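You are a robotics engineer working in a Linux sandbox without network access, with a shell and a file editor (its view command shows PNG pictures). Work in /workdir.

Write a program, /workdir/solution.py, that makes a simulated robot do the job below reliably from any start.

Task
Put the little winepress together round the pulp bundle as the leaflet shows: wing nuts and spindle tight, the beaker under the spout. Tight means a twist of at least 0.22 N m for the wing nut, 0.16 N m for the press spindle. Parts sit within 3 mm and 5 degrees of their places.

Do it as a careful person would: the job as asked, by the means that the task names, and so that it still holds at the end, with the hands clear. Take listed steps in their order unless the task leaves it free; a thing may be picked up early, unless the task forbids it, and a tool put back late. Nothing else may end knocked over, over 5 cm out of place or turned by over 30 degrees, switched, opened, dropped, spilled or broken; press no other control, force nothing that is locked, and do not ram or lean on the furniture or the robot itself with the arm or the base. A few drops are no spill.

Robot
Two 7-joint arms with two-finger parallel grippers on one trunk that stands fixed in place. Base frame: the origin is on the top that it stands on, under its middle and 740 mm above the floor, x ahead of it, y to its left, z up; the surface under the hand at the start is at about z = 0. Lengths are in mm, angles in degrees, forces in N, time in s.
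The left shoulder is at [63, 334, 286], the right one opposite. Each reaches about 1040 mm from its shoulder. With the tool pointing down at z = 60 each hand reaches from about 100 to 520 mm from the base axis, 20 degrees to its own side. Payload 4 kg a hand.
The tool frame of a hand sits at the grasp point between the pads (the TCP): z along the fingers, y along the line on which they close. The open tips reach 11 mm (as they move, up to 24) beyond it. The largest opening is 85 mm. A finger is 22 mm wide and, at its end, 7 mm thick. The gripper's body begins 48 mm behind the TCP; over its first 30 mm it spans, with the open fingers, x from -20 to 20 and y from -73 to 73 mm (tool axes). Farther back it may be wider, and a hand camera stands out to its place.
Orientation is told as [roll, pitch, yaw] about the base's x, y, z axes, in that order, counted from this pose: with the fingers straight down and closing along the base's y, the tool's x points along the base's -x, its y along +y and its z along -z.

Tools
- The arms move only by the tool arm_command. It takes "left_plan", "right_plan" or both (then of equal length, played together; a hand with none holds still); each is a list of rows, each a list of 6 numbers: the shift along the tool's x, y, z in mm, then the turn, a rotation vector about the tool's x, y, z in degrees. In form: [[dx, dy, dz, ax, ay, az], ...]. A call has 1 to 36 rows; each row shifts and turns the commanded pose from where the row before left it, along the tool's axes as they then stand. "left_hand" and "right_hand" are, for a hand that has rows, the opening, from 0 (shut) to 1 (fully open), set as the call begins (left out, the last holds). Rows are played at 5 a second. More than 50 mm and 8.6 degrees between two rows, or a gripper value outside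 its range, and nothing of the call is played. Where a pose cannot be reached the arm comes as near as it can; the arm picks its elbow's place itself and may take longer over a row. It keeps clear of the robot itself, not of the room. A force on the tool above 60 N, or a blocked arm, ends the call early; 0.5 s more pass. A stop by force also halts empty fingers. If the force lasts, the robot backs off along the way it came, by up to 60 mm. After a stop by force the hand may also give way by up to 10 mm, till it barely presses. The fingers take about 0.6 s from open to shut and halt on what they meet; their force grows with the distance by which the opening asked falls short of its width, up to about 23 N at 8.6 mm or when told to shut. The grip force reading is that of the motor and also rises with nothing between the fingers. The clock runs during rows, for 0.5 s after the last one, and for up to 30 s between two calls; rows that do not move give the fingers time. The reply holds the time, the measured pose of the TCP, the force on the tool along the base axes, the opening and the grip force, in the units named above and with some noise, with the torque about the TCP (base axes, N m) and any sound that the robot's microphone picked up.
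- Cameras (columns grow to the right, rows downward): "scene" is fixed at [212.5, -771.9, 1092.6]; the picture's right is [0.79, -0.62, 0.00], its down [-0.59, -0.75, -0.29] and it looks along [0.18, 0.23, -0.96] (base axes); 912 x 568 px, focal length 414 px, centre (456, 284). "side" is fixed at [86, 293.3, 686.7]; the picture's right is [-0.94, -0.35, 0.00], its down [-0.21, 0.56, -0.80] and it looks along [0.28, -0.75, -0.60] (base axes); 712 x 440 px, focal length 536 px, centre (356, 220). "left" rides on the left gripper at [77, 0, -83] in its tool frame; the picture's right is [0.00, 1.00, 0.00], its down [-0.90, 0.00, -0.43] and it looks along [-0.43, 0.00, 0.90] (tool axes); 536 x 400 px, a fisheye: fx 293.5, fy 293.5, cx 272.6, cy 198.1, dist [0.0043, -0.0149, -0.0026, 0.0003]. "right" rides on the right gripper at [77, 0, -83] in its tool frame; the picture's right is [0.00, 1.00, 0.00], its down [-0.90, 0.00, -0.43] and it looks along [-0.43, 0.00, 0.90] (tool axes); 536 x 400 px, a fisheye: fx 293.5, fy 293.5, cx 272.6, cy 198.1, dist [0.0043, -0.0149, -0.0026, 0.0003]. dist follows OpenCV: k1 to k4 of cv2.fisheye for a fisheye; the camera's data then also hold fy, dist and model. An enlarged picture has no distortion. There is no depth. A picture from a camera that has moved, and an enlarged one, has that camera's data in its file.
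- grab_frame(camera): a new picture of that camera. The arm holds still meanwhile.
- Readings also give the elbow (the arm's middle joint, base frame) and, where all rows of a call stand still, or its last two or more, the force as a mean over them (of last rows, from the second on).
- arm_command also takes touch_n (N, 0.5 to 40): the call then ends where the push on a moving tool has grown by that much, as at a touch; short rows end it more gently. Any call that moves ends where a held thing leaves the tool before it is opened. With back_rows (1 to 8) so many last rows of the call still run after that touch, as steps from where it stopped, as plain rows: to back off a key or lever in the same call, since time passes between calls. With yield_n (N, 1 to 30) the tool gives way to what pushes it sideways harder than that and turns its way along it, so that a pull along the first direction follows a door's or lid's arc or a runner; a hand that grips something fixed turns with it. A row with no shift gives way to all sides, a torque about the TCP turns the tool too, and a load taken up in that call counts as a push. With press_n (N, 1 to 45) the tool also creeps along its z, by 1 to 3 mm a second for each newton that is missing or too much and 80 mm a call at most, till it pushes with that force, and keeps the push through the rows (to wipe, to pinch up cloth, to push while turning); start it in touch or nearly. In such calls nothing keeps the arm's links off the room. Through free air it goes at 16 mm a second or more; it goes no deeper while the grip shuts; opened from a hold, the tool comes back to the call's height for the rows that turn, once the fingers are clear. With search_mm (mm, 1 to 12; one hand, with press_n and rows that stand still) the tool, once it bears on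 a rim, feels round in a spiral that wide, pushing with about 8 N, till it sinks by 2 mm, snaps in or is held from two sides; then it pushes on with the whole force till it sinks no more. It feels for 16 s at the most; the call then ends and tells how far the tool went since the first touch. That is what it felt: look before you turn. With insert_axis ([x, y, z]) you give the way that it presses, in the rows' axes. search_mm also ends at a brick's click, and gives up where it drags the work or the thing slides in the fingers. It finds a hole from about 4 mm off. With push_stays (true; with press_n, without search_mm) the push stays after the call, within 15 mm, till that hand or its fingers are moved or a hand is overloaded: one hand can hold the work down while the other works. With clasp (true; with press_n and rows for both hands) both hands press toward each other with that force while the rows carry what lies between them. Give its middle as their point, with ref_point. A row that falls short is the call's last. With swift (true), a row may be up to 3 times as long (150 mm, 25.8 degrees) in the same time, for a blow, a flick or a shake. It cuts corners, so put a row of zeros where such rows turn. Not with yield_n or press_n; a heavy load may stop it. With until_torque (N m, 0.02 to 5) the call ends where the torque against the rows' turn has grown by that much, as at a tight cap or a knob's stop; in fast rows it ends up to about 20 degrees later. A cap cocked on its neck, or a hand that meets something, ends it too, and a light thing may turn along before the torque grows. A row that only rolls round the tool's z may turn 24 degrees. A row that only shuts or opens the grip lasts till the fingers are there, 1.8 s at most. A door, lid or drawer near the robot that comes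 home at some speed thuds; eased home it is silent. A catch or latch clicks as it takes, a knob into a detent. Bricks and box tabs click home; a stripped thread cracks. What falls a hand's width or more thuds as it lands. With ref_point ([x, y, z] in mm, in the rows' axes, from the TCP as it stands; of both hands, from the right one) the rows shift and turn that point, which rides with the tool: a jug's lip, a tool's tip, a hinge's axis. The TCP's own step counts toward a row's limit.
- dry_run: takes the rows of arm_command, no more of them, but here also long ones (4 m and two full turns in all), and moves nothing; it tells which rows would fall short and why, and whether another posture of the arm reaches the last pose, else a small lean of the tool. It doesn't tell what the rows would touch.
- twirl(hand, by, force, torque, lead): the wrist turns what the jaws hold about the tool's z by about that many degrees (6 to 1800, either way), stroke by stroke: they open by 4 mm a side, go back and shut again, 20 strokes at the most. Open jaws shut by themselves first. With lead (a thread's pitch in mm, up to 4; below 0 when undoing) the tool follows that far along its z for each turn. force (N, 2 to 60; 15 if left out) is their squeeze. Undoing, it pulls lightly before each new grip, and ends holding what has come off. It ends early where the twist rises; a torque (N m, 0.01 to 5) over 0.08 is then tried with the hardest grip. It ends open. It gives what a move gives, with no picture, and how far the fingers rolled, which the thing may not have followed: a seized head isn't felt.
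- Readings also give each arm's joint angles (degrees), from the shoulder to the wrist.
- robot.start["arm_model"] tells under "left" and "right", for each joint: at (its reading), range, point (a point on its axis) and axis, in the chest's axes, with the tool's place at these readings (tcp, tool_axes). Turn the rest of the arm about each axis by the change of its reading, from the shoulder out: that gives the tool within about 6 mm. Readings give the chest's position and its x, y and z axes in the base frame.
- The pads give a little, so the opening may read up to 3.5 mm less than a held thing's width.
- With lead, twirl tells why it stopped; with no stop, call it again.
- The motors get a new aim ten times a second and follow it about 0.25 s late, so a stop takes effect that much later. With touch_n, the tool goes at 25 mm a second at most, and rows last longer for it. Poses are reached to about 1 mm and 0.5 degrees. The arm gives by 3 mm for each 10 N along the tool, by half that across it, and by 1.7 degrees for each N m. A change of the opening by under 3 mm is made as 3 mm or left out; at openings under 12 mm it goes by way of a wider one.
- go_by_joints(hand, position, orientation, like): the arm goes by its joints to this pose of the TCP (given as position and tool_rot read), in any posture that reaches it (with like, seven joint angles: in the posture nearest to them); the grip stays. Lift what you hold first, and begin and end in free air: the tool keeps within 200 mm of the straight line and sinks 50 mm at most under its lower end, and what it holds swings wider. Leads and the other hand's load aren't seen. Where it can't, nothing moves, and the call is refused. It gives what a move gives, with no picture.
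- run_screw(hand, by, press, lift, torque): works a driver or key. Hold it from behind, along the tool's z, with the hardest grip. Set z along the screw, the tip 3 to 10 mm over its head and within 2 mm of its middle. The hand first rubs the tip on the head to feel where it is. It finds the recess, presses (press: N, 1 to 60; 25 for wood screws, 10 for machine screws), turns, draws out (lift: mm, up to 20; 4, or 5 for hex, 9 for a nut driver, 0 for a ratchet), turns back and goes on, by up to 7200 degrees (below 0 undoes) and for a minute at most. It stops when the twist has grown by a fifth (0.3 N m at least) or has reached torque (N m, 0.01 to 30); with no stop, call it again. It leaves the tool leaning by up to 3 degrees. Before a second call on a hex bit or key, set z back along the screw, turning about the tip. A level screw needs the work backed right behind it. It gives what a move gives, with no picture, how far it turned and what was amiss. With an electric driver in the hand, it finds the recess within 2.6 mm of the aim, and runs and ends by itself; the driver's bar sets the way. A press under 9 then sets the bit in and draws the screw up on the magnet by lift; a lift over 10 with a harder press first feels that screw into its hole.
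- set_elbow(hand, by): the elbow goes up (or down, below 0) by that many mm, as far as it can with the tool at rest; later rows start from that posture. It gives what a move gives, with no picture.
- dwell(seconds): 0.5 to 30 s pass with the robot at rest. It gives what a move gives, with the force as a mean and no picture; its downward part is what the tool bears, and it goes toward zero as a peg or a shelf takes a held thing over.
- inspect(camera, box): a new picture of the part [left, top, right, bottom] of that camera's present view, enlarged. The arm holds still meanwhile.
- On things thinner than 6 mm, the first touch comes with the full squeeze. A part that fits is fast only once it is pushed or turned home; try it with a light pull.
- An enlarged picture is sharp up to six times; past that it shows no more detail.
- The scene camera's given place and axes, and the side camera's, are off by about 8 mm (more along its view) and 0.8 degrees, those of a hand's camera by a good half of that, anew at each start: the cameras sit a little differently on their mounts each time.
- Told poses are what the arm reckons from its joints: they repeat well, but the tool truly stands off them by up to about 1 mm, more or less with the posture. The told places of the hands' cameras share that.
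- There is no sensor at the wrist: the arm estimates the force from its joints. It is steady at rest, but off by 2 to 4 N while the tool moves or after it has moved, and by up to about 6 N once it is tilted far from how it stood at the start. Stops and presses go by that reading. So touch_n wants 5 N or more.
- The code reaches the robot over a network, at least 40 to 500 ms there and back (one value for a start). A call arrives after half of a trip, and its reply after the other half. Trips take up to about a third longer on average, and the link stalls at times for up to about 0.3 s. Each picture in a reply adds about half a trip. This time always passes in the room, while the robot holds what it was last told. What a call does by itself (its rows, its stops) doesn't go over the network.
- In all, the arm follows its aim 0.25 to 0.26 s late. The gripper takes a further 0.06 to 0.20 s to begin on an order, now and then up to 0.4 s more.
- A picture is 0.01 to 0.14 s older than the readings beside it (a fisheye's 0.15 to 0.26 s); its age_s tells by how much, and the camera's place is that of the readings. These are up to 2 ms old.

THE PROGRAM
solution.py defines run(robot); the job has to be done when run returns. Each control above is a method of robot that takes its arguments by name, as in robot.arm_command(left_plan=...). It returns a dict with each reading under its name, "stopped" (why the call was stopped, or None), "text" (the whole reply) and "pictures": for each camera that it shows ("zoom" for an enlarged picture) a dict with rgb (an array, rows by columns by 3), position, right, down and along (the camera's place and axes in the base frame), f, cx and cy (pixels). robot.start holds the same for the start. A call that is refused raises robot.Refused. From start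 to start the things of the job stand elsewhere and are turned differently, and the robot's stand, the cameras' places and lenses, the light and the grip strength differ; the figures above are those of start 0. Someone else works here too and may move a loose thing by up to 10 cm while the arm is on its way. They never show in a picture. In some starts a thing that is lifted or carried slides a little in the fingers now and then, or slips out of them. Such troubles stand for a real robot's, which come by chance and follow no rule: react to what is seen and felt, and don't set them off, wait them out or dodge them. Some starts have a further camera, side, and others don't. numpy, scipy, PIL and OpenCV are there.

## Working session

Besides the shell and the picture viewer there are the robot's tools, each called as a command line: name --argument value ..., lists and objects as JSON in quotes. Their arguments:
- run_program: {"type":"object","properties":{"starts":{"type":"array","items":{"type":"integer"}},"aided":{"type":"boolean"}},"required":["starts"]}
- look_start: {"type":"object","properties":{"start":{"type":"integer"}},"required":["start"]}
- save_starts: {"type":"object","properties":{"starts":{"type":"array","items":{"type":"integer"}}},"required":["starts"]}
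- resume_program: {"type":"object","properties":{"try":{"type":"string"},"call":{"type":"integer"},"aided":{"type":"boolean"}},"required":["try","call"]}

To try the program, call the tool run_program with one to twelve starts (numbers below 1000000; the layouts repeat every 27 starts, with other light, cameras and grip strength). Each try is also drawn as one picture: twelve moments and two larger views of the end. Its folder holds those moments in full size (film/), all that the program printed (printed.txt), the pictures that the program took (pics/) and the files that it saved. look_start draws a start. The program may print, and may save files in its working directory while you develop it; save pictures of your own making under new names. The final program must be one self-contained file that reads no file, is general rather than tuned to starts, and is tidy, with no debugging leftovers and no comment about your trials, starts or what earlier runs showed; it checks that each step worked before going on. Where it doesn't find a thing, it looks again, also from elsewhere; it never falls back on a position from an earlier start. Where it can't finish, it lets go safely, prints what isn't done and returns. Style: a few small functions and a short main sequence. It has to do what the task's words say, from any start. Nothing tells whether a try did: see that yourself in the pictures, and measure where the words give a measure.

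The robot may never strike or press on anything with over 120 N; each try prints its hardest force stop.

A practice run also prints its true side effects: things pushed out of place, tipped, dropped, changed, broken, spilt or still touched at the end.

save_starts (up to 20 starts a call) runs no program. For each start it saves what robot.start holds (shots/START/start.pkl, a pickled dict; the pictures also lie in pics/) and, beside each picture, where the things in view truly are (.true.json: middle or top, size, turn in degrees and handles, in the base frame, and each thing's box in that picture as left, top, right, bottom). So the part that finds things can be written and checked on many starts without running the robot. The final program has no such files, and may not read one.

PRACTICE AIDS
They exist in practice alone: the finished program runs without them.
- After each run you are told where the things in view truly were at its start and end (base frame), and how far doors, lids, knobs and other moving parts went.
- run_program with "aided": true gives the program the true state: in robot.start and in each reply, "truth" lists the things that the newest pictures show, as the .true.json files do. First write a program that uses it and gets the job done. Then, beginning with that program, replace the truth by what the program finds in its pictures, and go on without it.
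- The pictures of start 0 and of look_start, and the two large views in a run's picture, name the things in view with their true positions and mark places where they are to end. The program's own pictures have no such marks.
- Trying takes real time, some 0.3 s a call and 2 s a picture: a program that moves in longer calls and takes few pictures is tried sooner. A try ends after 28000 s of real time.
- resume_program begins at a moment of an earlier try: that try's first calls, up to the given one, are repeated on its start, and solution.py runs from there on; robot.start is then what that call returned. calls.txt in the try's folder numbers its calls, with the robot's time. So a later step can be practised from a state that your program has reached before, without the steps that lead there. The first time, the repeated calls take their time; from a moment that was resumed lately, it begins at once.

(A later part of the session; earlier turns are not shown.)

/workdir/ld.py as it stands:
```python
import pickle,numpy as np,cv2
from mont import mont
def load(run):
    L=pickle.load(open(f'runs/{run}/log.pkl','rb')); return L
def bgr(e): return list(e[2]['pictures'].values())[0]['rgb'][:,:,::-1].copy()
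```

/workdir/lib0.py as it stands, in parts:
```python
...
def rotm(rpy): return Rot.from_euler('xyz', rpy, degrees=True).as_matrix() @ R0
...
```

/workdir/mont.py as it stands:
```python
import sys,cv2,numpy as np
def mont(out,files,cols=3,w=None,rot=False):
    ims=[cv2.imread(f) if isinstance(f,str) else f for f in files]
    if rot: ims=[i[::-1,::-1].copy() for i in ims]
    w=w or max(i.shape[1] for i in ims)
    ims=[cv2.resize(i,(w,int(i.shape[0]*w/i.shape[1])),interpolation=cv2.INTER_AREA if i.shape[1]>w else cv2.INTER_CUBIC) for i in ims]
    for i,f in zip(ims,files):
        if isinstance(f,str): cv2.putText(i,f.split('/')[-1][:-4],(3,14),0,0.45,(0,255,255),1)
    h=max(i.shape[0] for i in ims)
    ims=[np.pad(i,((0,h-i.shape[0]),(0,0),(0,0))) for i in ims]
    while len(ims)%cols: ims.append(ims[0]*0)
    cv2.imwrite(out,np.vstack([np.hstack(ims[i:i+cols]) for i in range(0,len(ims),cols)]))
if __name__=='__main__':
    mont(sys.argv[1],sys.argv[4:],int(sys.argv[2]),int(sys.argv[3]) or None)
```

run_program --starts '[3,8,12,14,19,26]'

```text
start 3: the program ran to its end; ended at 37 s after 24 calls; force stops 0; side effects: none; picture: runs/006_start3/film.png
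truly, at the start (base frame, mm): winepress base middle [347.0, -323.0, 101.0], turned 1.0 degrees; oak stave middle [125.0, -4.0, 52.0], turned -73.0 degrees; oak stave middle [140.0, -54.0, 52.0], turned -73.0 degrees; oak stave middle [156.0, -103.0, 52.0], turned -73.0 degrees; oak stave middle [170.0, 10.0, 52.0], turned -73.0 degrees; oak stave middle [186.0, -39.0, 52.0], turned -73.0 degrees; oak stave middle [202.0, -89.0, 52.0], turned -73.0 degrees; oak stave middle [216.0, 25.0, 52.0], turned -73.0 degrees; oak stave middle [232.0, -25.0, 52.0], turned -73.0 degrees; oak stave middle [247.0, -75.0, 52.0], turned -73.0 degrees; tied pulp bundle middle [267.0, -543.0, 34.0], turned -103.0 degrees; steel hoop middle [409.0, -12.0, 10.0], turned -112.0 degrees; wooden follower middle [82.0, -671.0, 22.0], turned 145.0 degrees; crossbeam middle [572.0, -519.0, 9.0], turned 174.0 degrees; juice beaker middle [245.0, -740.0, 19.0], turned 44.0 degrees; wing nut middle [380.0, -533.0, 10.0], turned -46.0 degrees
truly, at the end (base frame, mm): winepress base middle [347.0, -323.0, 101.0], turned 1.0 degrees; oak stave middle [125.0, -4.0, 52.0], turned -73.0 degrees; oak stave middle [140.0, -54.0, 52.0], turned -73.0 degrees; oak stave middle [156.0, -103.0, 52.0], turned -73.0 degrees; oak stave middle [170.0, 10.0, 52.0], turned -73.0 degrees; oak stave middle [186.0, -39.0, 52.0], turned -73.0 degrees; oak stave middle [202.0, -89.0, 52.0], turned -73.0 degrees; oak stave middle [216.0, 25.0, 52.0], turned -73.0 degrees; oak stave middle [232.0, -25.0, 52.0], turned -73.0 degrees; oak stave middle [247.0, -75.0, 52.0], turned -73.0 degrees; tied pulp bundle middle [267.0, -543.0, 34.0], turned -103.0 degrees; steel hoop middle [409.0, -12.0, 10.0], turned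 -112.0 degrees; wooden follower middle [82.0, -671.0, 22.0], turned 145.0 degrees; crossbeam middle [572.0, -519.0, 9.0], turned 174.0 degrees; juice beaker middle [245.0, -740.0, 19.0], turned 44.0 degrees; wing nut middle [380.0, -533.0, 10.0], turned -46.0 degrees
[np.float64(458.0), np.float64(-48.6), 420] [0, 0, 0] -> [457.8, -48.6, 420.5] [-0.1, 0.0, 0.0] None [44.4, 37.0, 3.2, 32.8, -2.1, 110.1, 137.4] [0.3, -0.8, 0.6] [0.05, 0.06, -0.04]
[380, 330, 450] [0, 0, 30] -> [380.4, 329.4, 449.8] [0.1, 0.0, 29.9] None [14.7, 1.1, 15.3, 79.2, -0.2, 99.8, 150.7] [0.8, 0.0, 0.5] [0.06, 0.07, 0.0]
[150, 680, 450] [0, 0, 100] -> [150.0, 680.0, 449.8] [0.1, 0.1, 99.9] None [-24.4, 10.6, 65.7, 74.0, -9.8, 101.5, 167.9] [0.4, 0.3, 0.2] [0.0, 0.02, 0.04]
[np.float64(360.6), np.float64(-513.0), 400] [0. 0. 0.] -> [360.4, -512.6, 400.2] [0.0, -0.1, 0.0] None [-4.7, 4.8, 30.1, 84.9, -2.4, 90.9, -145.3] [0.3, 0.7, -0.8] [-0.06, 0.0, 0.02]
[404.39695907392695, -490.5949394614658, 400] [0, 15, 65] -> [404.6, -490.8, 400.1] [0.0, 15.1, 65.1] None [1.7, 10.1, 18.7, 80.6, 11.8, 92.1, -97.9] [-1.3, -2.0, 1.3] [0.38, -0.33, -0.07]
[250.00000000000003, -659.0896534380867, 400] [0, 15, 30] -> [249.3, -659.7, 399.5] [0.0, 14.7, 29.7] None [-20.6, 10.7, 35.5, 81.0, 8.5, 91.4, -94.4] [1.0, -0.2, 3.9] [0.01, -0.03, 0.02]
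[60.00000000000002, -710.0, 400] [0, 15, 0] -> [59.6, -710.5, 399.9] [0.2, 15.0, 0.1] None [-40.5, 12.3, 49.2, 81.1, 5.6, 91.2, -90.7] [-1.6, -1.2, 1.7] [0.13, -0.32, -0.04]
[250.00000000000003, -659.0896534380867, 400] [0, 15, 30] -> [250.6, -658.2, 400.1] [-0.2, 15.1, 29.9] None [-19.6, 10.6, 35.9, 81.2, 8.8, 91.3, -94.9] [-1.2, -0.4, 1.6] [-0.04, -0.25, -0.02]
[389.0896534380867, -520.0, 400] [0, 15, 60] -> [388.3, -521.0, 400.1] [-0.1, 15.1, 60.1] None [-0.8, 10.0, 21.9, 80.8, 11.3, 91.8, -97.3] [-1.4, 0.0, 1.6] [-0.05, -0.23, 0.07]
[440.0, -330.0, 400] [0, 15, 90] -> [439.0, -329.8, 400.2] [0.1, 15.3, 90.0] None [17.9, 9.9, 7.4, 80.3, 13.7, 92.7, -100.3] [-0.4, -0.8, 2.2] [0.2, -0.16, 0.0]
[389.0896534380867, -140.00000000000003, 400] [0, 15, 120] -> [387.7, -140.0, 400.8] [0.0, 15.3, 120.2] None [36.4, 10.2, -7.0, 79.9, 16.1, 93.3, -102.7] [0.4, -1.4, 0.3] [0.25, -0.09, -0.04]
[250.00000000000003, -0.9103465619133431, 400] [0, 15, 150] -> [249.6, -1.6, 401.2] [0.0, 15.0, 149.9] None [55.1, 11.2, -21.1, 79.4, 18.4, 94.2, -105.4] [-0.1, 0.0, 2.8] [0.13, -0.07, -0.01]

start 8: the program ran to its end; ended at 31 s after 24 calls; force stops 0; side effects: none; picture: runs/006_start8/film.png
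truly, at the start (base frame, mm): winepress base middle [317.0, -362.0, 101.0], turned 101.0 degrees; oak stave middle [159.0, -42.0, 52.0], turned -95.0 degrees; oak stave middle [155.0, -94.0, 52.0], turned -95.0 degrees; oak stave middle [150.0, -146.0, 52.0], turned -95.0 degrees; oak stave middle [207.0, -46.0, 52.0], turned -95.0 degrees; oak stave middle [203.0, -98.0, 52.0], turned -95.0 degrees; oak stave middle [198.0, -150.0, 52.0], turned -95.0 degrees; oak stave middle [255.0, -51.0, 52.0], turned -95.0 degrees; oak stave middle [250.0, -102.0, 52.0], turned -95.0 degrees; oak stave middle [246.0, -154.0, 52.0], turned -95.0 degrees; tied pulp bundle middle [77.0, -455.0, 28.0], turned 86.0 degrees; steel hoop middle [370.0, -85.0, 10.0], turned -89.0 degrees; wooden follower middle [155.0, -775.0, 22.0], turned -86.0 degrees; crossbeam middle [399.0, -686.0, 9.0], turned -89.0 degrees; juice beaker middle [92.0, -234.0, 19.0], turned 29.0 degrees; wing nut middle [572.0, -557.0, 10.0], turned 119.0 degrees
truly, at the end (base frame, mm): winepress base middle [317.0, -362.0, 101.0], turned 101.0 degrees; oak stave middle [159.0, -42.0, 52.0], turned -95.0 degrees; oak stave middle [155.0, -94.0, 52.0], turned -95.0 degrees; oak stave middle [150.0, -146.0, 52.0], turned -95.0 degrees; oak stave middle [207.0, -46.0, 52.0], turned -95.0 degrees; oak stave middle [203.0, -98.0, 52.0], turned -95.0 degrees; oak stave middle [198.0, -150.0, 52.0], turned -95.0 degrees; oak stave middle [255.0, -51.0, 52.0], turned -95.0 degrees; oak stave middle [250.0, -102.0, 52.0], turned -95.0 degrees; oak stave middle [246.0, -154.0, 52.0], turned -95.0 degrees; tied pulp bundle middle [77.0, -455.0, 28.0], turned 86.0 degrees; steel hoop middle [370.0, -85.0, 10.0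], turned -89.0 degrees; wooden follower middle [155.0, -775.0, 22.0], turned -86.0 degrees; crossbeam middle [399.0, -686.0, 9.0], turned -89.0 degrees; juice beaker middle [92.0, -234.0, 19.0], turned 29.0 degrees; wing nut middle [572.0, -557.0, 10.0], turned 119.0 degrees
[np.float64(457.1), np.float64(-49.4), 420] [0, 0, 0] -> [457.5, -49.2, 420.3] [-0.1, -0.1, 0.0] None [44.5, 36.9, 3.2, 33.0, -2.1, 110.0, 137.4] [-2.0, -1.5, -2.1] [0.3, -0.35, -0.02]
[380, 330, 450] [0, 0, 30] -> [380.8, 329.6, 449.3] [0.1, -0.1, 29.9] None [14.8, 1.0, 15.3, 79.4, -0.2, 99.5, 150.6] [-1.6, -0.4, 0.9] [0.08, -0.3, 0.05]
[150, 680, 450] [0, 0, 100] -> [150.3, 680.8, 449.7] [-0.1, 0.1, 100.1] None [-24.8, 10.7, 65.5, 74.0, -10.0, 101.5, 167.9] [0.3, -0.6, 1.0] [0.23, -0.08, 0.11]
[np.float64(451.2), np.float64(-546.8), 400] [0.  0.  0.1] -> [451.7, -546.5, 400.2] [-0.1, -0.1, 0.1] None [-7.5, 19.6, 33.8, 67.9, -10.8, 95.3, -141.2] [0.4, 0.5, -1.9] [0.0, 0.28, -0.17]
[404.39695907392695, -490.5949394614658, 400] [0, 15, 65] -> [404.5, -489.7, 400.7] [-0.2, 14.7, 65.1] None [3.1, 9.8, 20.5, 80.7, 11.2, 91.8, -97.5] [1.2, 0.0, -0.9] [0.13, 0.18, -0.17]
[250.00000000000003, -659.0896534380867, 400] [0, 15, 30] -> [249.6, -659.2, 399.2] [0.1, 14.9, 30.3] None [-19.2, 10.8, 37.1, 81.2, 8.4, 91.2, -93.8] [0.1, 0.3, -0.4] [0.22, 0.2, 0.0]
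[60.00000000000002, -710.0, 400] [0, 15, 0] -> [59.8, -709.8, 398.6] [0.1, 14.6, -0.1] None [-39.4, 12.3, 50.7, 81.5, 5.1, 90.9, -90.6] [0.2, 0.9, -1.4] [0.05, 0.22, 0.07]
[250.00000000000003, -659.0896534380867, 400] [0, 15, 30] -> [250.8, -658.8, 399.1] [-0.1, 15.3, 30.2] None [-18.5, 10.9, 37.4, 81.3, 8.7, 91.1, -94.3] [-0.8, -0.3, -0.5] [0.03, 0.05, -0.05]
[389.0896534380867, -520.0, 400] [0, 15, 60] -> [389.0, -520.6, 400.5] [-0.1, 14.7, 60.0] None [0.2, 10.0, 23.5, 80.7, 10.6, 91.8, -96.7] [0.1, 0.1, -1.9] [0.01, 0.2, -0.16]
[440.0, -330.0, 400] [0, 15, 90] -> [440.0, -330.7, 400.7] [-0.1, 14.7, 90.0] None [18.6, 9.9, 9.0, 80.3, 13.0, 92.4, -99.4] [0.5, 0.1, -1.1] [0.11, 0.16, -0.21]
[389.0896534380867, -140.00000000000003, 400] [0, 15, 120] -> [388.7, -140.1, 401.3] [0.2, 15.2, 120.3] None [37.4, 10.4, -5.6, 79.6, 15.8, 93.6, -102.2] [0.5, -0.3, -0.9] [0.22, 0.06, -0.08]
[250.00000000000003, -0.9103465619133431, 400] [0, 15, 150] -> [248.3, -2.0, 401.4] [0.0, 15.1, 150.1] None [56.3, 10.9, -19.8, 79.6, 18.2, 94.1, -105.2] [0.4, -1.1, -1.0] [0.26, -0.02, -0.06]

start 12: the program ran to its end; ended at 41 s after 25 calls; force stops 0; side effects: none; picture: runs/006_start12/film.png
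truly, at the start (base frame, mm): winepress base middle [333.0, -469.0, 101.0], turned -88.0 degrees; oak stave middle [186.0, -156.0, 52.0], turned -91.0 degrees; oak stave middle [185.0, -208.0, 52.0], turned -91.0 degrees; oak stave middle [184.0, -260.0, 52.0], turned -91.0 degrees; oak stave middle [234.0, -157.0, 52.0], turned -91.0 degrees; oak stave middle [233.0, -209.0, 52.0], turned -91.0 degrees; oak stave middle [232.0, -261.0, 52.0], turned -91.0 degrees; oak stave middle [282.0, -157.0, 52.0], turned -91.0 degrees; oak stave middle [281.0, -209.0, 52.0], turned -91.0 degrees; oak stave middle [280.0, -261.0, 52.0], turned -91.0 degrees; tied pulp bundle middle [115.0, -568.0, 28.0], turned -178.0 degrees; steel hoop middle [411.0, -192.0, 10.0], turned -111.0 degrees; wooden follower middle [198.0, -890.0, 22.0], turned 139.0 degrees; crossbeam middle [501.0, -791.0, 9.0], turned -115.0 degrees; juice beaker middle [382.0, -736.0, 19.0], turned 77.0 degrees; wing nut middle [579.0, -447.0, 10.0], turned -136.0 degrees
truly, at the end (base frame, mm): winepress base middle [333.0, -469.0, 101.0], turned -88.0 degrees; oak stave middle [186.0, -156.0, 52.0], turned -91.0 degrees; oak stave middle [185.0, -208.0, 52.0], turned -91.0 degrees; oak stave middle [184.0, -260.0, 52.0], turned -91.0 degrees; oak stave middle [234.0, -157.0, 52.0], turned -91.0 degrees; oak stave middle [233.0, -209.0, 52.0], turned -91.0 degrees; oak stave middle [232.0, -261.0, 52.0], turned -91.0 degrees; oak stave middle [282.0, -157.0, 52.0], turned -91.0 degrees; oak stave middle [281.0, -209.0, 52.0], turned -91.0 degrees; oak stave middle [280.0, -261.0, 52.0], turned -91.0 degrees; tied pulp bundle middle [115.0, -568.0, 28.0], turned -178.0 degrees; steel hoop middle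 [411.0, -192.0, 10.0], turned -111.0 degrees; wooden follower middle [198.0, -890.0, 22.0], turned 139.0 degrees; crossbeam middle [501.0, -791.0, 9.0], turned -115.0 degrees; juice beaker middle [382.0, -736.0, 19.0], turned 77.0 degrees; wing nut middle [579.0, -447.0, 10.0], turned -136.0 degrees
[460, np.float64(-31.6), 420] [0, 0, 0] -> [460.0, -30.7, 419.9] [0.0, 0.0, -0.1] None [42.6, 34.7, 2.0, 37.2, -1.2, 108.1, 138.8] [-1.3, 0.5, -1.0] [-0.29, -0.16, -0.17]
[380, 330, 450] [0, 0, 30] -> [380.8, 329.9, 449.0] [0.1, -0.1, 30.1] None [15.8, 1.0, 16.4, 79.5, -0.1, 99.5, 150.4] [-1.3, -1.0, 0.5] [0.16, -0.23, -0.1]
[150, 680, 450] [0, 0, 100] -> [150.4, 680.7, 448.8] [-0.1, 0.1, 100.3] None [-25.1, 10.4, 64.7, 74.2, -9.7, 101.2, 167.2] [0.1, 0.0, 0.8] [-0.24, -0.15, 0.1]
[np.float64(375.1), np.float64(-393.1), 400] [  0.   0. 360.] -> [375.2, -392.8, 399.9] [0.1, -0.1, -0.1] None [104.1, -37.3, 64.5, 90.0, 34.5, 105.0, 145.1] [0.5, 0.5, -0.6] [-0.01, 0.23, -0.1]
[404.39695907392695, -490.5949394614658, 400] [0, 15, 65] -> [404.3, -490.6, 400.5] [0.2, 14.9, 65.2] None [34.5, 15.2, 64.9, 81.4, 1.1, 91.0, -85.4] [0.6, -1.4, -0.4] [0.22, 0.2, -0.09]
[250.00000000000003, -659.0896534380867, 400] [0, 15, 30] -> [249.8, -659.0, 399.6] [-0.1, 14.9, 30.0] None [4.3, 17.7, 73.8, 81.8, -2.2, 90.7, -81.7] [1.9, 0.3, 0.3] [0.01, 0.43, -0.03]
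[60.00000000000002, -710.0, 400] [0, 15, 0] -> [59.7, -709.5, 400.4] [0.2, 15.0, -0.1] None [-24.4, 20.0, 78.5, 81.5, -4.9, 91.5, -78.7] [0.9, 0.2, 0.3] [0.01, 0.33, -0.09]
[250.00000000000003, -659.0896534380867, 400] [0, 15, 30] -> [249.6, -659.5, 399.9] [-0.2, 14.9, 29.8] None [4.3, 18.0, 74.4, 81.8, -2.6, 90.7, -81.4] [0.9, 0.0, 0.5] [-0.05, 0.23, -0.12]
[389.0896534380867, -520.0, 400] [0, 15, 60] -> [388.3, -519.5, 400.3] [-0.1, 15.4, 60.1] None [30.6, 15.1, 65.5, 81.8, 1.6, 90.6, -85.9] [-0.1, -1.6, 0.5] [0.17, 0.1, 0.04]
[440.0, -330.0, 400] [0, 15, 90] -> [438.9, -330.9, 400.2] [0.0, 14.9, 90.1] None [54.1, 12.9, 55.5, 81.5, 4.3, 90.9, -89.1] [0.4, -0.5, 1.1] [0.14, 0.18, -0.04]
[389.0896534380867, -140.00000000000003, 400] [0, 15, 120] -> [388.0, -139.4, 400.3] [0.1, 15.4, 120.1] None [75.7, 11.4, 43.0, 81.1, 7.6, 91.4, -93.1] [0.7, -0.2, -0.1] [0.04, 0.15, 0.08]
[250.00000000000003, -0.9103465619133431, 400] [0, 15, 150] -> [250.1, -1.6, 400.7] [0.0, 15.1, 150.0] None [93.4, 10.2, 27.2, 80.7, 10.4, 91.8, -96.3] [0.1, 0.1, 0.7] [0.11, 0.1, 0.07]

start 14: the program ran to its end; ended at 35 s after 24 calls; force stops 0; side effects: none; picture: runs/006_start14/film.png
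truly, at the start (base frame, mm): winepress base middle [225.0, -90.0, 101.0], turned -170.0 degrees; oak stave middle [188.0, 248.0, 52.0], turned -97.0 degrees; oak stave middle [182.0, 196.0, 52.0], turned -97.0 degrees; oak stave middle [175.0, 145.0, 52.0], turned -97.0 degrees; oak stave middle [236.0, 242.0, 52.0], turned -97.0 degrees; oak stave middle [229.0, 190.0, 52.0], turned -97.0 degrees; oak stave middle [223.0, 139.0, 52.0], turned -97.0 degrees; oak stave middle [283.0, 236.0, 52.0], turned -97.0 degrees; oak stave middle [277.0, 185.0, 52.0], turned -97.0 degrees; oak stave middle [271.0, 133.0, 52.0], turned -97.0 degrees; tied pulp bundle middle [306.0, -355.0, 34.0], turned -94.0 degrees; steel hoop middle [423.0, 239.0, 10.0], turned 70.0 degrees; wooden follower middle [265.0, -515.0, 22.0], turned -85.0 degrees; crossbeam middle [607.0, -299.0, 9.0], turned 0.0 degrees; juice beaker middle [127.0, -503.0, 19.0], turned 58.0 degrees; wing nut middle [484.0, -64.0, 10.0], turned -4.0 degrees
truly, at the end (base frame, mm): winepress base middle [225.0, -90.0, 101.0], turned -170.0 degrees; oak stave middle [188.0, 248.0, 52.0], turned -97.0 degrees; oak stave middle [182.0, 196.0, 52.0], turned -97.0 degrees; oak stave middle [175.0, 145.0, 52.0], turned -97.0 degrees; oak stave middle [236.0, 242.0, 52.0], turned -97.0 degrees; oak stave middle [229.0, 190.0, 52.0], turned -97.0 degrees; oak stave middle [223.0, 139.0, 52.0], turned -97.0 degrees; oak stave middle [283.0, 236.0, 52.0], turned -97.0 degrees; oak stave middle [277.0, 185.0, 52.0], turned -97.0 degrees; oak stave middle [271.0, 133.0, 52.0], turned -97.0 degrees; tied pulp bundle middle [306.0, -355.0, 34.0], turned -94.0 degrees; steel hoop middle [423.0, 239.0, 10.0], turned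 70.0 degrees; wooden follower middle [265.0, -515.0, 22.0], turned -85.0 degrees; crossbeam middle [607.0, -299.0, 9.0], turned 0.0 degrees; juice beaker middle [127.0, -503.0, 19.0], turned 58.0 degrees; wing nut middle [484.0, -64.0, 10.0], turned -4.0 degrees
[460, np.float64(-19.6), 420] [0, 0, 0] -> [459.8, -19.1, 420.4] [-0.1, -0.1, 0.0] None [33.5, 34.3, -20.5, 39.7, 12.0, 107.2, 133.0] [-1.2, -2.2, 0.3] [0.44, -0.12, 0.07]
[380, 330, 450] [0, 0, 30] -> [378.9, 330.7, 450.3] [0.1, 0.1, 29.9] None [-6.6, 1.6, -6.5, 78.7, 0.2, 99.9, 150.2] [-1.5, -1.7, 0.9] [0.11, -0.29, -0.11]
[150, 680, 450] [0, 0, 100] -> [150.2, 680.0, 450.0] [-0.2, -0.2, 99.8] None [-44.7, 7.1, 37.5, 73.8, -4.5, 100.3, 161.3] [-1.4, 0.0, 0.3] [-0.13, -0.14, 0.05]
[np.float64(413.0), np.float64(-471.4), 400] [ 0.1 -0.1 -0.1] -> [413.8, -470.7, 400.1] [0.0, -0.2, -0.1] None [19.5, 11.1, 52.7, 80.8, -8.9, 92.2, -147.8] [0.3, 2.4, 0.7] [-0.3, -0.18, 0.05]
[404.39695907392695, -490.5949394614658, 400] [0, 15, 65] -> [404.7, -489.8, 400.0] [-0.1, 15.1, 65.4] None [18.4, 11.0, 40.0, 81.2, 8.0, 91.2, -93.4] [-0.5, 1.8, 1.4] [-0.18, -0.15, 0.23]
[250.00000000000003, -659.0896534380867, 400] [0, 15, 30] -> [251.2, -658.5, 399.9] [-0.2, 15.0, 30.0] None [-6.1, 12.9, 54.8, 81.5, 4.6, 90.7, -89.7] [-0.9, 1.4, 0.7] [-0.09, -0.27, 0.2]
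[60.00000000000002, -710.0, 400] [0, 15, 0] -> [60.5, -709.4, 399.9] [0.1, 15.1, -0.1] None [-29.8, 15.4, 65.6, 81.5, 1.0, 90.9, -85.6] [0.3, 0.9, 0.5] [-0.07, -0.07, 0.19]
[250.00000000000003, -659.0896534380867, 400] [0, 15, 30] -> [252.2, -657.8, 400.2] [0.1, 15.4, 30.1] None [-4.9, 13.5, 56.4, 81.3, 4.2, 91.1, -89.3] [-0.4, 2.2, 0.0] [-0.34, -0.08, 0.35]
[389.0896534380867, -520.0, 400] [0, 15, 60] -> [388.5, -520.4, 400.2] [0.0, 15.1, 60.0] None [15.5, 11.4, 43.2, 81.2, 7.3, 91.2, -92.7] [-1.3, 2.9, 0.7] [-0.51, -0.3, 0.07]
[440.0, -330.0, 400] [0, 15, 90] -> [439.2, -329.6, 400.3] [0.2, 15.1, 90.2] None [34.2, 10.3, 28.2, 80.8, 10.1, 91.9, -96.0] [0.0, 0.4, 2.1] [-0.01, -0.17, 0.14]
[389.0896534380867, -140.00000000000003, 400] [0, 15, 120] -> [387.3, -140.1, 400.3] [0.1, 15.0, 120.1] None [52.1, 9.8, 12.7, 80.6, 12.7, 92.4, -99.1] [-1.8, -0.3, 2.2] [0.08, -0.24, 0.21]
[250.00000000000003, -0.9103465619133431, 400] [0, 15, 150] -> [250.7, -1.0, 401.4] [0.0, 15.0, 149.9] None [69.7, 10.2, -2.4, 79.7, 15.1, 93.2, -101.7] [0.1, 1.1, 1.9] [-0.13, -0.05, 0.03]

start 19: the program ran to its end; ended at 40 s after 24 calls; force stops 0; side effects: none; picture: runs/006_start19/film.png
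truly, at the start (base frame, mm): winepress base middle [366.0, -515.0, 101.0], turned -89.0 degrees; oak stave middle [192.0, -171.0, 52.0], turned -108.0 degrees; oak stave middle [177.0, -220.0, 52.0], turned -108.0 degrees; oak stave middle [161.0, -270.0, 52.0], turned -108.0 degrees; oak stave middle [238.0, -185.0, 52.0], turned -108.0 degrees; oak stave middle [223.0, -235.0, 52.0], turned -108.0 degrees; oak stave middle [207.0, -284.0, 52.0], turned -108.0 degrees; oak stave middle [284.0, -200.0, 52.0], turned -108.0 degrees; oak stave middle [268.0, -249.0, 52.0], turned -108.0 degrees; oak stave middle [253.0, -299.0, 52.0], turned -108.0 degrees; tied pulp bundle middle [111.0, -526.0, 28.0], turned -140.0 degrees; steel hoop middle [438.0, -201.0, 10.0], turned -11.0 degrees; wooden follower middle [256.0, -902.0, 22.0], turned -91.0 degrees; crossbeam middle [440.0, -836.0, 9.0], turned -92.0 degrees; juice beaker middle [173.0, -663.0, 19.0], turned 96.0 degrees; wing nut middle [96.0, -843.0, 10.0], turned 19.0 degrees
truly, at the end (base frame, mm): winepress base middle [366.0, -515.0, 101.0], turned -89.0 degrees; oak stave middle [192.0, -171.0, 52.0], turned -108.0 degrees; oak stave middle [177.0, -220.0, 52.0], turned -108.0 degrees; oak stave middle [161.0, -270.0, 52.0], turned -108.0 degrees; oak stave middle [238.0, -185.0, 52.0], turned -108.0 degrees; oak stave middle [223.0, -235.0, 52.0], turned -108.0 degrees; oak stave middle [207.0, -284.0, 52.0], turned -108.0 degrees; oak stave middle [284.0, -200.0, 52.0], turned -108.0 degrees; oak stave middle [268.0, -249.0, 52.0], turned -108.0 degrees; oak stave middle [253.0, -299.0, 52.0], turned -108.0 degrees; tied pulp bundle middle [111.0, -526.0, 28.0], turned -140.0 degrees; steel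 hoop middle [438.0, -201.0, 10.0], turned -11.0 degrees; wooden follower middle [256.0, -902.0, 22.0], turned -91.0 degrees; crossbeam middle [440.0, -836.0, 9.0], turned -92.0 degrees; juice beaker middle [173.0, -663.0, 19.0], turned 96.0 degrees; wing nut middle [96.0, -843.0, 10.0], turned 19.0 degrees
[np.float64(453.2), np.float64(-78.0), 420] [0, 0, 0] -> [453.1, -78.1, 420.8] [-0.1, -0.1, 0.0] None [45.9, 41.7, 0.0, 23.7, 0.0, 114.4, 134.1] [-0.8, -0.9, 1.2] [0.03, -0.15, 0.26]
[380, 330, 450] [0, 0, 30] -> [380.9, 329.5, 449.5] [-0.2, -0.1, 29.8] None [14.6, 1.0, 15.4, 79.4, -0.4, 99.5, 150.9] [-1.1, -1.6, 0.5] [0.11, -0.25, 0.17]
[150, 680, 450] [0, 0, 100] -> [149.5, 679.9, 448.8] [-0.1, 0.2, 100.1] None [-25.7, 10.2, 63.8, 74.3, -9.4, 101.3, 167.2] [-1.4, -0.7, 0.1] [0.15, -0.26, 0.31]
[np.float64(372.1), np.float64(-466.6), 400] [ 0.   0.  -0.1] -> [372.1, -466.9, 400.4] [0.0, -0.1, 0.0] None [-0.7, 3.1, 25.0, 86.4, -1.3, 90.7, -154.3] [-0.7, -0.1, 0.9] [-0.04, -0.19, -0.18]
[404.39695907392695, -490.5949394614658, 400] [0, 15, 65] -> [404.7, -490.5, 399.9] [0.0, 15.0, 65.2] None [0.4, 10.0, 17.1, 80.6, 12.0, 92.0, -98.0] [-1.2, -0.6, 1.0] [0.01, -0.19, -0.09]
[250.00000000000003, -659.0896534380867, 400] [0, 15, 30] -> [251.2, -658.7, 399.6] [0.0, 14.8, 30.1] None [-21.4, 10.7, 33.9, 80.9, 8.8, 91.4, -94.8] [0.5, -1.7, 1.9] [0.24, 0.01, -0.03]
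[60.00000000000002, -710.0, 400] [0, 15, 0] -> [60.5, -710.0, 399.1] [0.2, 15.0, 0.1] None [-41.2, 12.1, 47.9, 81.3, 6.0, 91.1, -91.3] [0.1, -1.2, 0.4] [0.19, 0.03, -0.18]
[250.00000000000003, -659.0896534380867, 400] [0, 15, 30] -> [249.6, -659.6, 399.9] [0.1, 15.1, 30.1] None [-21.0, 10.8, 34.7, 80.9, 8.9, 91.5, -94.6] [-0.6, 0.1, 1.2] [0.06, -0.11, 0.08]
[389.0896534380867, -520.0, 400] [0, 15, 60] -> [388.2, -520.4, 400.0] [0.0, 15.2, 60.4] None [-1.8, 9.9, 20.5, 80.8, 11.6, 91.9, -97.3] [-0.6, -1.4, 0.7] [0.2, 0.03, 0.0]
[440.0, -330.0, 400] [0, 15, 90] -> [439.7, -331.4, 400.3] [-0.2, 15.1, 90.0] None [16.6, 9.8, 6.2, 80.4, 13.9, 92.4, -100.2] [-0.5, -2.3, 1.4] [0.34, -0.16, 0.02]
[389.0896534380867, -140.00000000000003, 400] [0, 15, 120] -> [388.2, -140.3, 400.8] [-0.2, 15.1, 120.4] None [35.3, 10.1, -8.3, 80.2, 16.2, 93.0, -102.7] [-0.6, 0.9, 0.8] [-0.08, -0.09, -0.01]
[250.00000000000003, -0.9103465619133431, 400] [0, 15, 150] -> [250.0, -2.0, 401.4] [-0.3, 15.0, 150.2] None [54.1, 11.0, -22.3, 79.7, 18.7, 93.9, -105.3] [-1.4, -1.4, 1.1] [0.05, -0.29, 0.01]

start 26: the program ran to its end; ended at 41 s after 25 calls; force stops 0; side effects: none; picture: runs/006_start26/film.png
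truly, at the start (base frame, mm): winepress base middle [305.0, -86.0, 101.0], turned -1.0 degrees; oak stave middle [128.0, 205.0, 52.0], turned -79.0 degrees; oak stave middle [138.0, 154.0, 52.0], turned -79.0 degrees; oak stave middle [148.0, 103.0, 52.0], turned -79.0 degrees; oak stave middle [175.0, 214.0, 52.0], turned -79.0 degrees; oak stave middle [185.0, 163.0, 52.0], turned -79.0 degrees; oak stave middle [195.0, 112.0, 52.0], turned -79.0 degrees; oak stave middle [222.0, 223.0, 52.0], turned -79.0 degrees; oak stave middle [232.0, 172.0, 52.0], turned -79.0 degrees; oak stave middle [242.0, 121.0, 52.0], turned -79.0 degrees; tied pulp bundle middle [257.0, -313.0, 33.0], turned 98.0 degrees; steel hoop middle [407.0, 147.0, 10.0], turned -160.0 degrees; wooden follower middle [167.0, -510.0, 22.0], turned -66.0 degrees; crossbeam middle [635.0, -414.0, 9.0], turned -85.0 degrees; juice beaker middle [137.0, -255.0, 19.0], turned -20.0 degrees; wing nut middle [386.0, -298.0, 10.0], turned 103.0 degrees
truly, at the end (base frame, mm): winepress base middle [305.0, -86.0, 101.0], turned -1.0 degrees; oak stave middle [128.0, 205.0, 52.0], turned -79.0 degrees; oak stave middle [138.0, 154.0, 52.0], turned -79.0 degrees; oak stave middle [148.0, 103.0, 52.0], turned -79.0 degrees; oak stave middle [175.0, 214.0, 52.0], turned -79.0 degrees; oak stave middle [185.0, 163.0, 52.0], turned -79.0 degrees; oak stave middle [195.0, 112.0, 52.0], turned -79.0 degrees; oak stave middle [222.0, 223.0, 52.0], turned -79.0 degrees; oak stave middle [232.0, 172.0, 52.0], turned -79.0 degrees; oak stave middle [242.0, 121.0, 52.0], turned -79.0 degrees; tied pulp bundle middle [257.0, -313.0, 33.0], turned 98.0 degrees; steel hoop middle [407.0, 147.0, 10.0], turned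 -160.0 degrees; wooden follower middle [167.0, -510.0, 22.0], turned -66.0 degrees; crossbeam middle [635.0, -414.0, 9.0], turned -85.0 degrees; juice beaker middle [137.0, -255.0, 19.0], turned -20.0 degrees; wing nut middle [386.0, -298.0, 10.0], turned 103.0 degrees
[460, np.float64(65.8), 420] [0, 0, 0] -> [461.2, 65.8, 418.8] [0.0, 0.0, 0.0] None [19.8, 26.1, -26.1, 54.6, 11.4, 101.4, 138.7] [-0.1, -1.2, 1.4] [0.28, -0.02, -0.05]
[380, 330, 450] [0, 0, 30] -> [380.7, 329.1, 450.2] [0.1, -0.3, 30.1] None [-11.7, 1.7, -12.4, 78.6, 0.6, 99.5, 149.4] [1.0, -0.7, -0.3] [0.09, 0.11, -0.08]
[150, 680, 450] [0, 0, 100] -> [150.6, 679.6, 449.2] [-0.1, 0.3, 100.0] None [-49.5, 7.3, 31.8, 73.5, -4.0, 100.6, 160.4] [1.1, -0.3, 0.3] [0.14, 0.12, -0.01]
[np.float64(356.7), np.float64(-289.4), 400] [1.000e-01 0.000e+00 3.601e+02] -> [356.3, -289.4, 400.0] [0.2, -0.1, 0.0] None [111.5, -29.6, 64.6, 93.0, 26.8, 99.3, 134.7] [0.3, 0.7, -1.2] [0.02, -0.02, -0.02]
[404.39695907392695, -490.5949394614658, 400] [0, 15, 65] -> [403.3, -491.3, 400.2] [-0.1, 15.0, 64.9] None [30.1, 13.2, 57.1, 81.6, 4.0, 90.8, -88.8] [0.3, 1.8, -0.5] [-0.23, 0.12, -0.15]
[250.00000000000003, -659.0896534380867, 400] [0, 15, 30] -> [248.7, -659.6, 399.3] [-0.1, 14.9, 30.0] None [1.7, 15.9, 68.6, 81.9, 0.0, 90.4, -84.1] [0.7, 1.5, -1.7] [0.0, 0.34, -0.15]
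[60.00000000000002, -710.0, 400] [0, 15, 0] -> [60.3, -709.7, 399.7] [0.1, 15.1, -0.1] None [-24.7, 19.1, 76.6, 81.8, -3.7, 91.0, -80.0] [0.5, 0.8, -1.0] [-0.02, 0.16, -0.08]
[250.00000000000003, -659.0896534380867, 400] [0, 15, 30] -> [247.8, -659.9, 399.7] [0.0, 15.0, 29.8] None [1.8, 16.2, 69.2, 81.8, -0.2, 90.6, -83.8] [0.7, 1.7, -0.1] [0.15, 0.14, 0.03]
[389.0896534380867, -520.0, 400] [0, 15, 60] -> [387.7, -519.9, 400.5] [0.3, 15.0, 60.2] None [25.7, 13.6, 58.2, 81.3, 3.5, 91.1, -88.0] [-0.3, 1.9, -0.1] [-0.26, 0.03, 0.02]
[440.0, -330.0, 400] [0, 15, 90] -> [439.2, -331.0, 400.4] [0.1, 15.0, 90.0] None [48.4, 11.8, 47.4, 81.2, 6.3, 91.2, -91.5] [-0.2, 1.3, -0.4] [-0.3, 0.02, 0.17]
[389.0896534380867, -140.00000000000003, 400] [0, 15, 120] -> [388.7, -140.4, 400.5] [-0.2, 14.9, 120.0] None [66.9, 10.2, 31.6, 81.1, 9.6, 91.4, -95.5] [-1.2, 0.1, -0.3] [0.09, -0.2, 0.08]
[250.00000000000003, -0.9103465619133431, 400] [0, 15, 150] -> [248.8, -1.5, 400.9] [0.1, 15.2, 150.2] None [88.2, 10.0, 20.2, 80.6, 11.7, 92.1, -97.7] [-0.9, 0.5, -1.0] [-0.1, -0.21, 0.05]
```

```bash
cd /workdir; ls runs; python3 -c "
from ld import *
import glob
from scipy.spatial.transform import Rotation as Rot
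from lib0 import rotm
np.set_printoptions(precision=2,suppress=True)
for r in sorted(glob.glob('runs/*'))[3:6]:
    for e in load(r[5:])[:3]:
        c=e[2]['pictures']['right']; d=e[3]; R=rotm(d['right_tool_rot'])
        print(r,R.T@(c['position']-d['right_position']),Rot.from_matrix(R.T@np.c_[c['right'],c['down'],c['along']]).as_euler('xyz',degrees=True))
ims=[]
for r in sorted(glob.glob('runs/*'))[3:7]: ims+=[bgr(e) for e in load(r[5:])]
mont('my/a.png',ims,6,330)
"
```

```text
003_start0
004_start0
005_start0
006_start12
006_start14
006_start19
006_start26
006_start3
006_start8
runs/006_start12 [ 76.51  -0.05 -83.67] [-25.52   0.04  90.05]
runs/006_start12 [ 76.58  -0.3  -83.84] [-25.51   0.04  89.96]
runs/006_start12 [ 76.92  -0.39 -83.86] [-25.45   0.06  90.01]
runs/006_start14 [ 76.54   0.   -83.76] [-25.52  -0.08  89.94]
runs/006_start14 [ 76.88  -0.32 -83.44] [-25.45  -0.07  89.94]
runs/006_start14 [ 76.96  -0.25 -83.22] [-25.45  -0.09  89.94]
runs/006_start19 [ 76.6   -0.27 -83.72] [-25.45   0.01  90.08]
runs/006_start19 [ 76.9   -0.56 -83.76] [-25.42   0.08  90.07]
runs/006_start19 [ 76.79  -0.27 -83.48] [-25.5    0.03  89.99]
```

View /workdir/my/a.png

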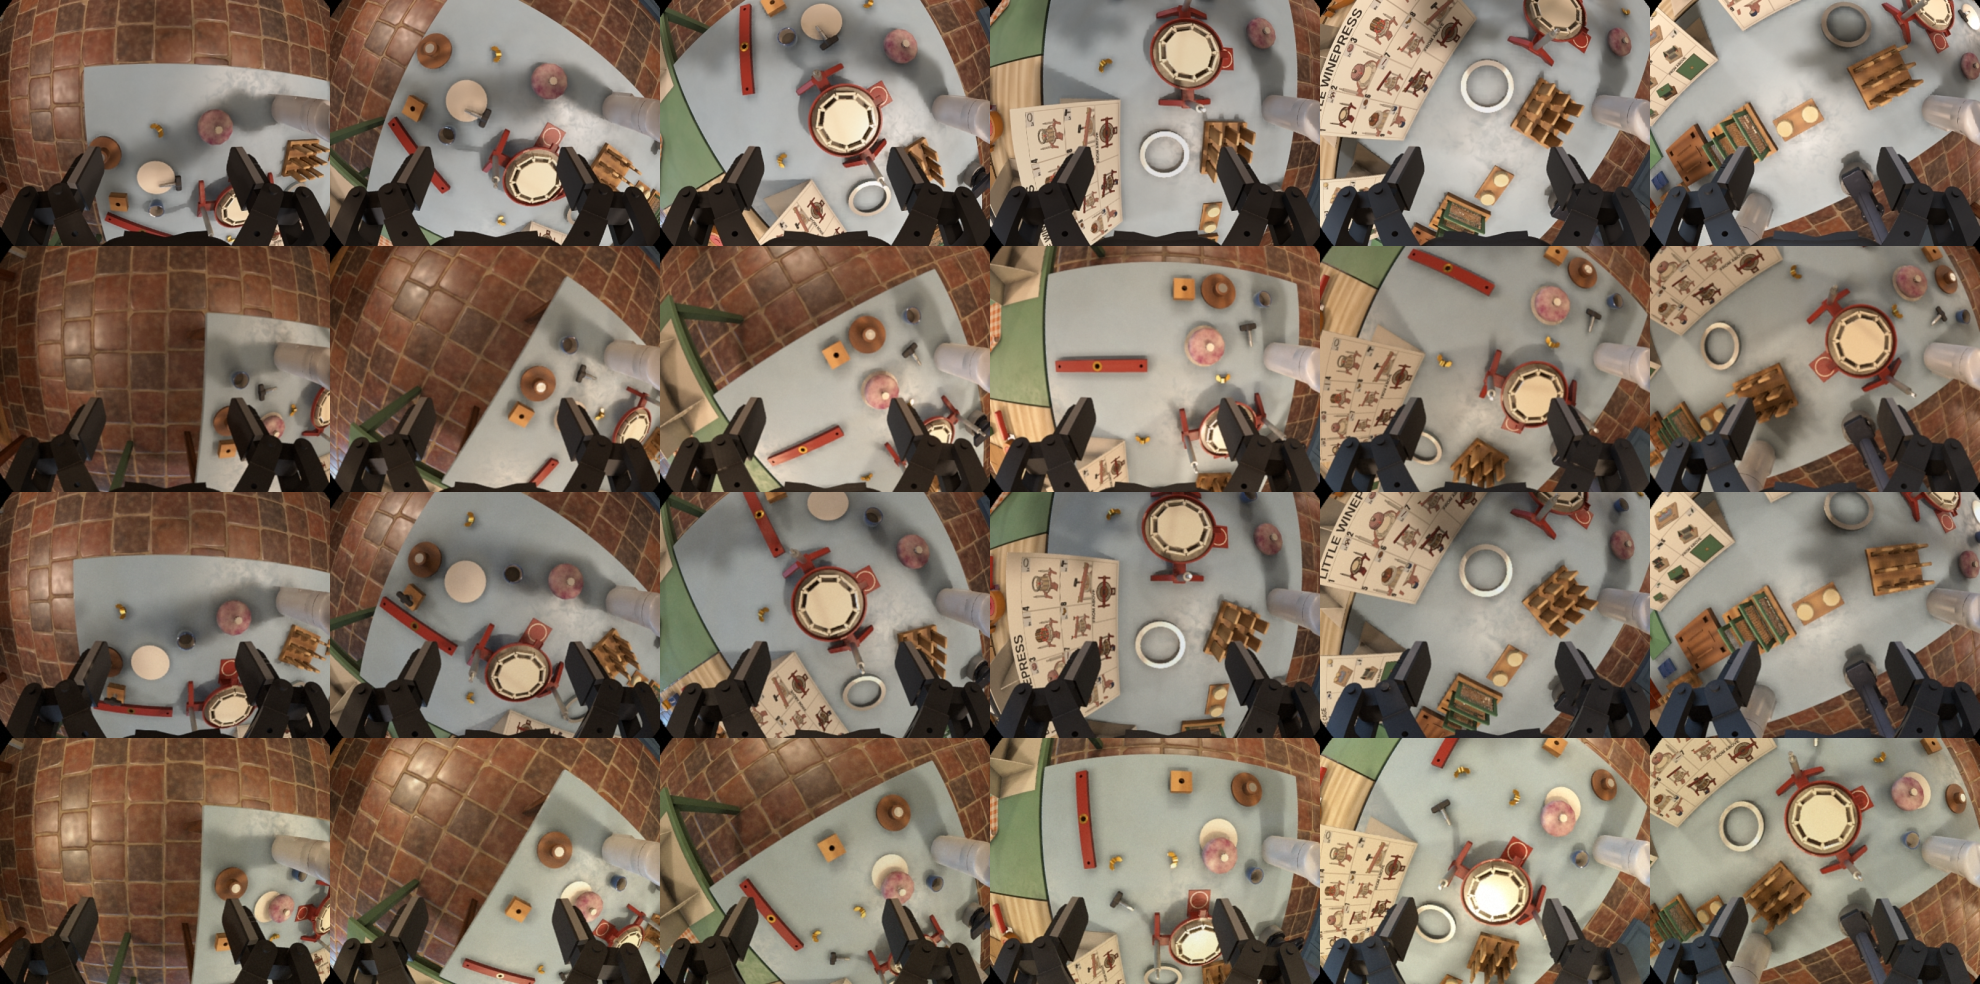

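```bash
cd /workdir; cat > lib1.py <<'EOF'
import numpy as np, pickle, cv2
from scipy.spatial.transform import Rotation as Rot
np.set_printoptions(precision=2,suppress=True,linewidth=200)
R0 = np.diag([-1.,1,-1])
def rot(ax,a): return Rot.from_euler(ax,a,degrees=True).as_matrix()
def rotm(rpy): return rot('xyz',rpy) @ R0
def tip(w): return 24.3-57*(1-np.cos(np.arcsin(-0.099+w/114)))
LOG=open('log.txt','w')
def log(*a): print(*a,file=LOG,flush=True)
class H:
    def __init__(s,robot,h='right'):
        s.r=robot;s.h=h;s.last=robot.start
        if h+'_position' not in s.last: s.last=robot.dwell(seconds=0.5)
    @property
    def p(s): return np.array(s.last[s.h+'_position'])
    @property
    def R(s): return rotm(s.last[s.h+'_tool_rot'])
    def rep(s,tag):
        l=s.last;h=s.h
        extra=[x for x in l['text'].split('\n') if not any(x.startswith(k) for k in ('time','left_','right_','chest','right joints','left joints'))]
        log(tag,'t',l['time'],s.p,l[h+'_tool_rot'],'F',l[h+'_force'],'T',l[h+'_torque'],'w',l[h+'_grip_width'],l[h+'_grip_force'],'J',[round(j) for j in l[h+'_joint angles']],l['stopped'] or '',*extra)
    def rows(s,rows,tag='',w=None,**k):
        if w is not None: k[s.h+'_hand']=w/85
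        rows=[[float(x) for x in r] for r in rows]
        for i in range(0,len(rows),36):
            s.last=s.r.arm_command(**{s.h+'_plan':rows[i:i+36]},**k)
            if s.last['stopped']: break
        s.rep(tag)
    def go(s,p,R=None,mm=40,dg=7,tag='go',**k):
        R=s.R if R is None else R; d=np.array(p,float)-s.p; rv=Rot.from_matrix(s.R.T@R).as_rotvec()
        n=int(max(1,np.ceil(np.linalg.norm(d)/mm),np.ceil(np.degrees(np.linalg.norm(rv))/dg)))
        s.rows([[*((s.R@Rot.from_rotvec(rv*i/n).as_matrix()).T@d/n),*np.degrees(rv/n)] for i in range(n)],tag,**k)
    def fine(s,p,R,n=2,**k):
        s.go(p,R,**k)
        for i in range(n):
            if np.linalg.norm(s.p-p)>0.3: s.go(p,R,tag=' fine')
    def grip(s,w): s.rows([[0]*6],'grip',w)
    def up(s,z,**k): s.go([*s.p[:2],z],**k)
    def dwell(s,t=0.5): s.last=s.r.dwell(seconds=t); s.rep('dwell')
    def pic(s,box=(150,90,395,335)): return s.r.inspect(camera='right',box=list(box))
    def far(s,cam,P,rad):
        c=s.cams[cam]; d=np.array(P)-c['position']; z=d@c['along']; u=c['f']*(d@c['right'])/z+c['cx']; v=c['f']*(d@c['down'])/z+c['cy']; h=rad*c['f']/z
        s.r.inspect(camera=cam,box=[int(u-h*1.6),int(v-h),int(u+h*1.6),int(v+h)])
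    cams={'side':dict(position=np.array([86,293.3,686.7]),right=[-0.9371,-0.3491,0],down=[-0.2078,0.5578,-0.8036],along=[0.2805,-0.753,-0.5952],f=536.3,cx=356,cy=220)}
BY=-87.1
def B(x,y,z): return rot('z',BY)@[x,y,z]+[436.5,-508.5,0]
def D(yaw,pitch=0): return rotm([0,pitch,yaw])
EOF
cat lib1.py > solution.py; cat >> solution.py <<'EOF'
def run(robot):
    l=H(robot,'left'); l.go([400,200,430],D(20))
    h=H(robot)
    h.go([300,-600,300],D(30))
    for i in range(3): h.dwell()
    h.fine([300,-600,300],D(30),3); h.dwell()
    # bundle
    h.go([165.3,-691,120],D(30),w=45); h.fine([165.3,-691,71],D(30)); h.grip(0); h.up(150); h.pic()
    h.up(290); h.go(B(0,0,290),D(90)); h.fine(B(0,0,160),D(90)); h.pic()
    h.go(B(0,0,135),mm=3,touch_n=6,tag='touch'); h.dwell(); h.grip(45); h.up(290); h.pic((150,40,395,285))
    # stave
    h.go([290,-225,290],D(82),w=30); h.fine([290,-225,130],D(82)); h.fine([290,-225,103],D(82)); h.grip(0); h.up(200); h.pic()
    h.up(320); R=D(BY+90+90); h.go(B(0,59.5,320),R); h.fine(B(0,59.5,190),R); h.pic()
    h.go(B(0,59.5,145),mm=4,touch_n=8,tag='touch'); h.dwell(); h.grip(22); h.up(290); h.pic((150,40,395,285))
    # follower
    h.go([246.6,-800,260],D(30),w=60); h.fine([246.6,-849.4,100],D(30)); h.fine([246.6,-849.4,48],D(30)); h.grip(0); h.up(120); h.pic()
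    h.go([250,-780,300]); h.go(B(0,0,300),D(90)); h.fine(B(0,0,220),D(90))
    h.go(B(0,0,150),mm=4,touch_n=8,tag='touch'); h.dwell(); h.grip(55); h.up(290); h.pic((150,40,395,285))
    # beam
    h.go([480,-750,280],D(10.6)); h.fine([556.2,-823.3,70],D(10.6)); h.fine([556.2,-823.3,25.5],D(10.6)); h.grip(0); h.up(90); h.pic((100,0,450,400))
    h.go([480,-750,290]); R=D(BY+180); h.go(B(0,0,290),R); h.fine(B(0,0,236),R); h.pic((100,0,450,400))
    h.go(B(0,0,190),mm=3,touch_n=10,tag='touch'); h.dwell(); h.grip(55); h.up(300); h.pic((100,0,450,400)); h.far('side',B(0,0,150),110)
EOF
```

```text
(no output)
```

run_program --starts '[0]'

```text
start 0: the program ran to its end; ended at 123 s after 89 calls; force stops 0; side effects: none; picture: runs/007_start0/film.png
truly, at the start (base frame, mm): winepress base middle [409.0, -510.0, 101.0], turned -87.0 degrees; oak stave middle [201.0, -160.0, 52.0], turned -98.0 degrees; oak stave middle [194.0, -212.0, 52.0], turned -98.0 degrees; oak stave middle [188.0, -263.0, 52.0], turned -98.0 degrees; oak stave middle [249.0, -167.0, 52.0], turned -98.0 degrees; oak stave middle [242.0, -218.0, 52.0], turned -98.0 degrees; oak stave middle [235.0, -270.0, 52.0], turned -98.0 degrees; oak stave middle [297.0, -173.0, 52.0], turned -98.0 degrees; oak stave middle [290.0, -225.0, 52.0], turned -98.0 degrees; oak stave middle [283.0, -276.0, 52.0], turned -98.0 degrees; tied pulp bundle middle [165.0, -692.0, 33.0], turned 40.0 degrees; steel hoop middle [440.0, -134.0, 10.0], turned -72.0 degrees; wooden follower middle [246.0, -850.0, 22.0], turned -82.0 degrees; crossbeam middle [555.0, -824.0, 9.0], turned -169.0 degrees; juice beaker middle [159.0, -390.0, 19.0], turned -33.0 degrees; wing nut middle [245.0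, -508.0, 10.0], turned -59.0 degrees
truly, at the end (base frame, mm): winepress base middle [409.0, -510.0, 101.0], turned -87.0 degrees; oak stave middle [201.0, -160.0, 52.0], turned -98.0 degrees; oak stave middle [194.0, -212.0, 52.0], turned -98.0 degrees; oak stave middle [187.0, -263.0, 52.0], turned -98.0 degrees; oak stave middle [249.0, -167.0, 52.0], turned -98.0 degrees; oak stave middle [242.0, -218.0, 52.0], turned -98.0 degrees; oak stave middle [235.0, -270.0, 52.0], turned -98.0 degrees; oak stave middle [296.0, -173.0, 52.0], turned -98.0 degrees; oak stave middle [495.0, -506.0, 105.0], turned -88.0 degrees; oak stave middle [283.0, -276.0, 52.0], turned -98.0 degrees; tied pulp bundle middle [172.0, -697.0, 33.0], turned 49.0 degrees; steel hoop middle [440.0, -134.0, 10.0], turned -72.0 degrees; wooden follower middle [308.0, -781.0, 22.0], turned -87.0 degrees; crossbeam middle [436.0, -509.0, 181.0], turned -88.0 degrees; juice beaker middle [159.0, -390.0, 19.0], turned -33.0 degrees; wing nut middle [245.0, -508.0, 10.0], turned -59.0 degrees
```

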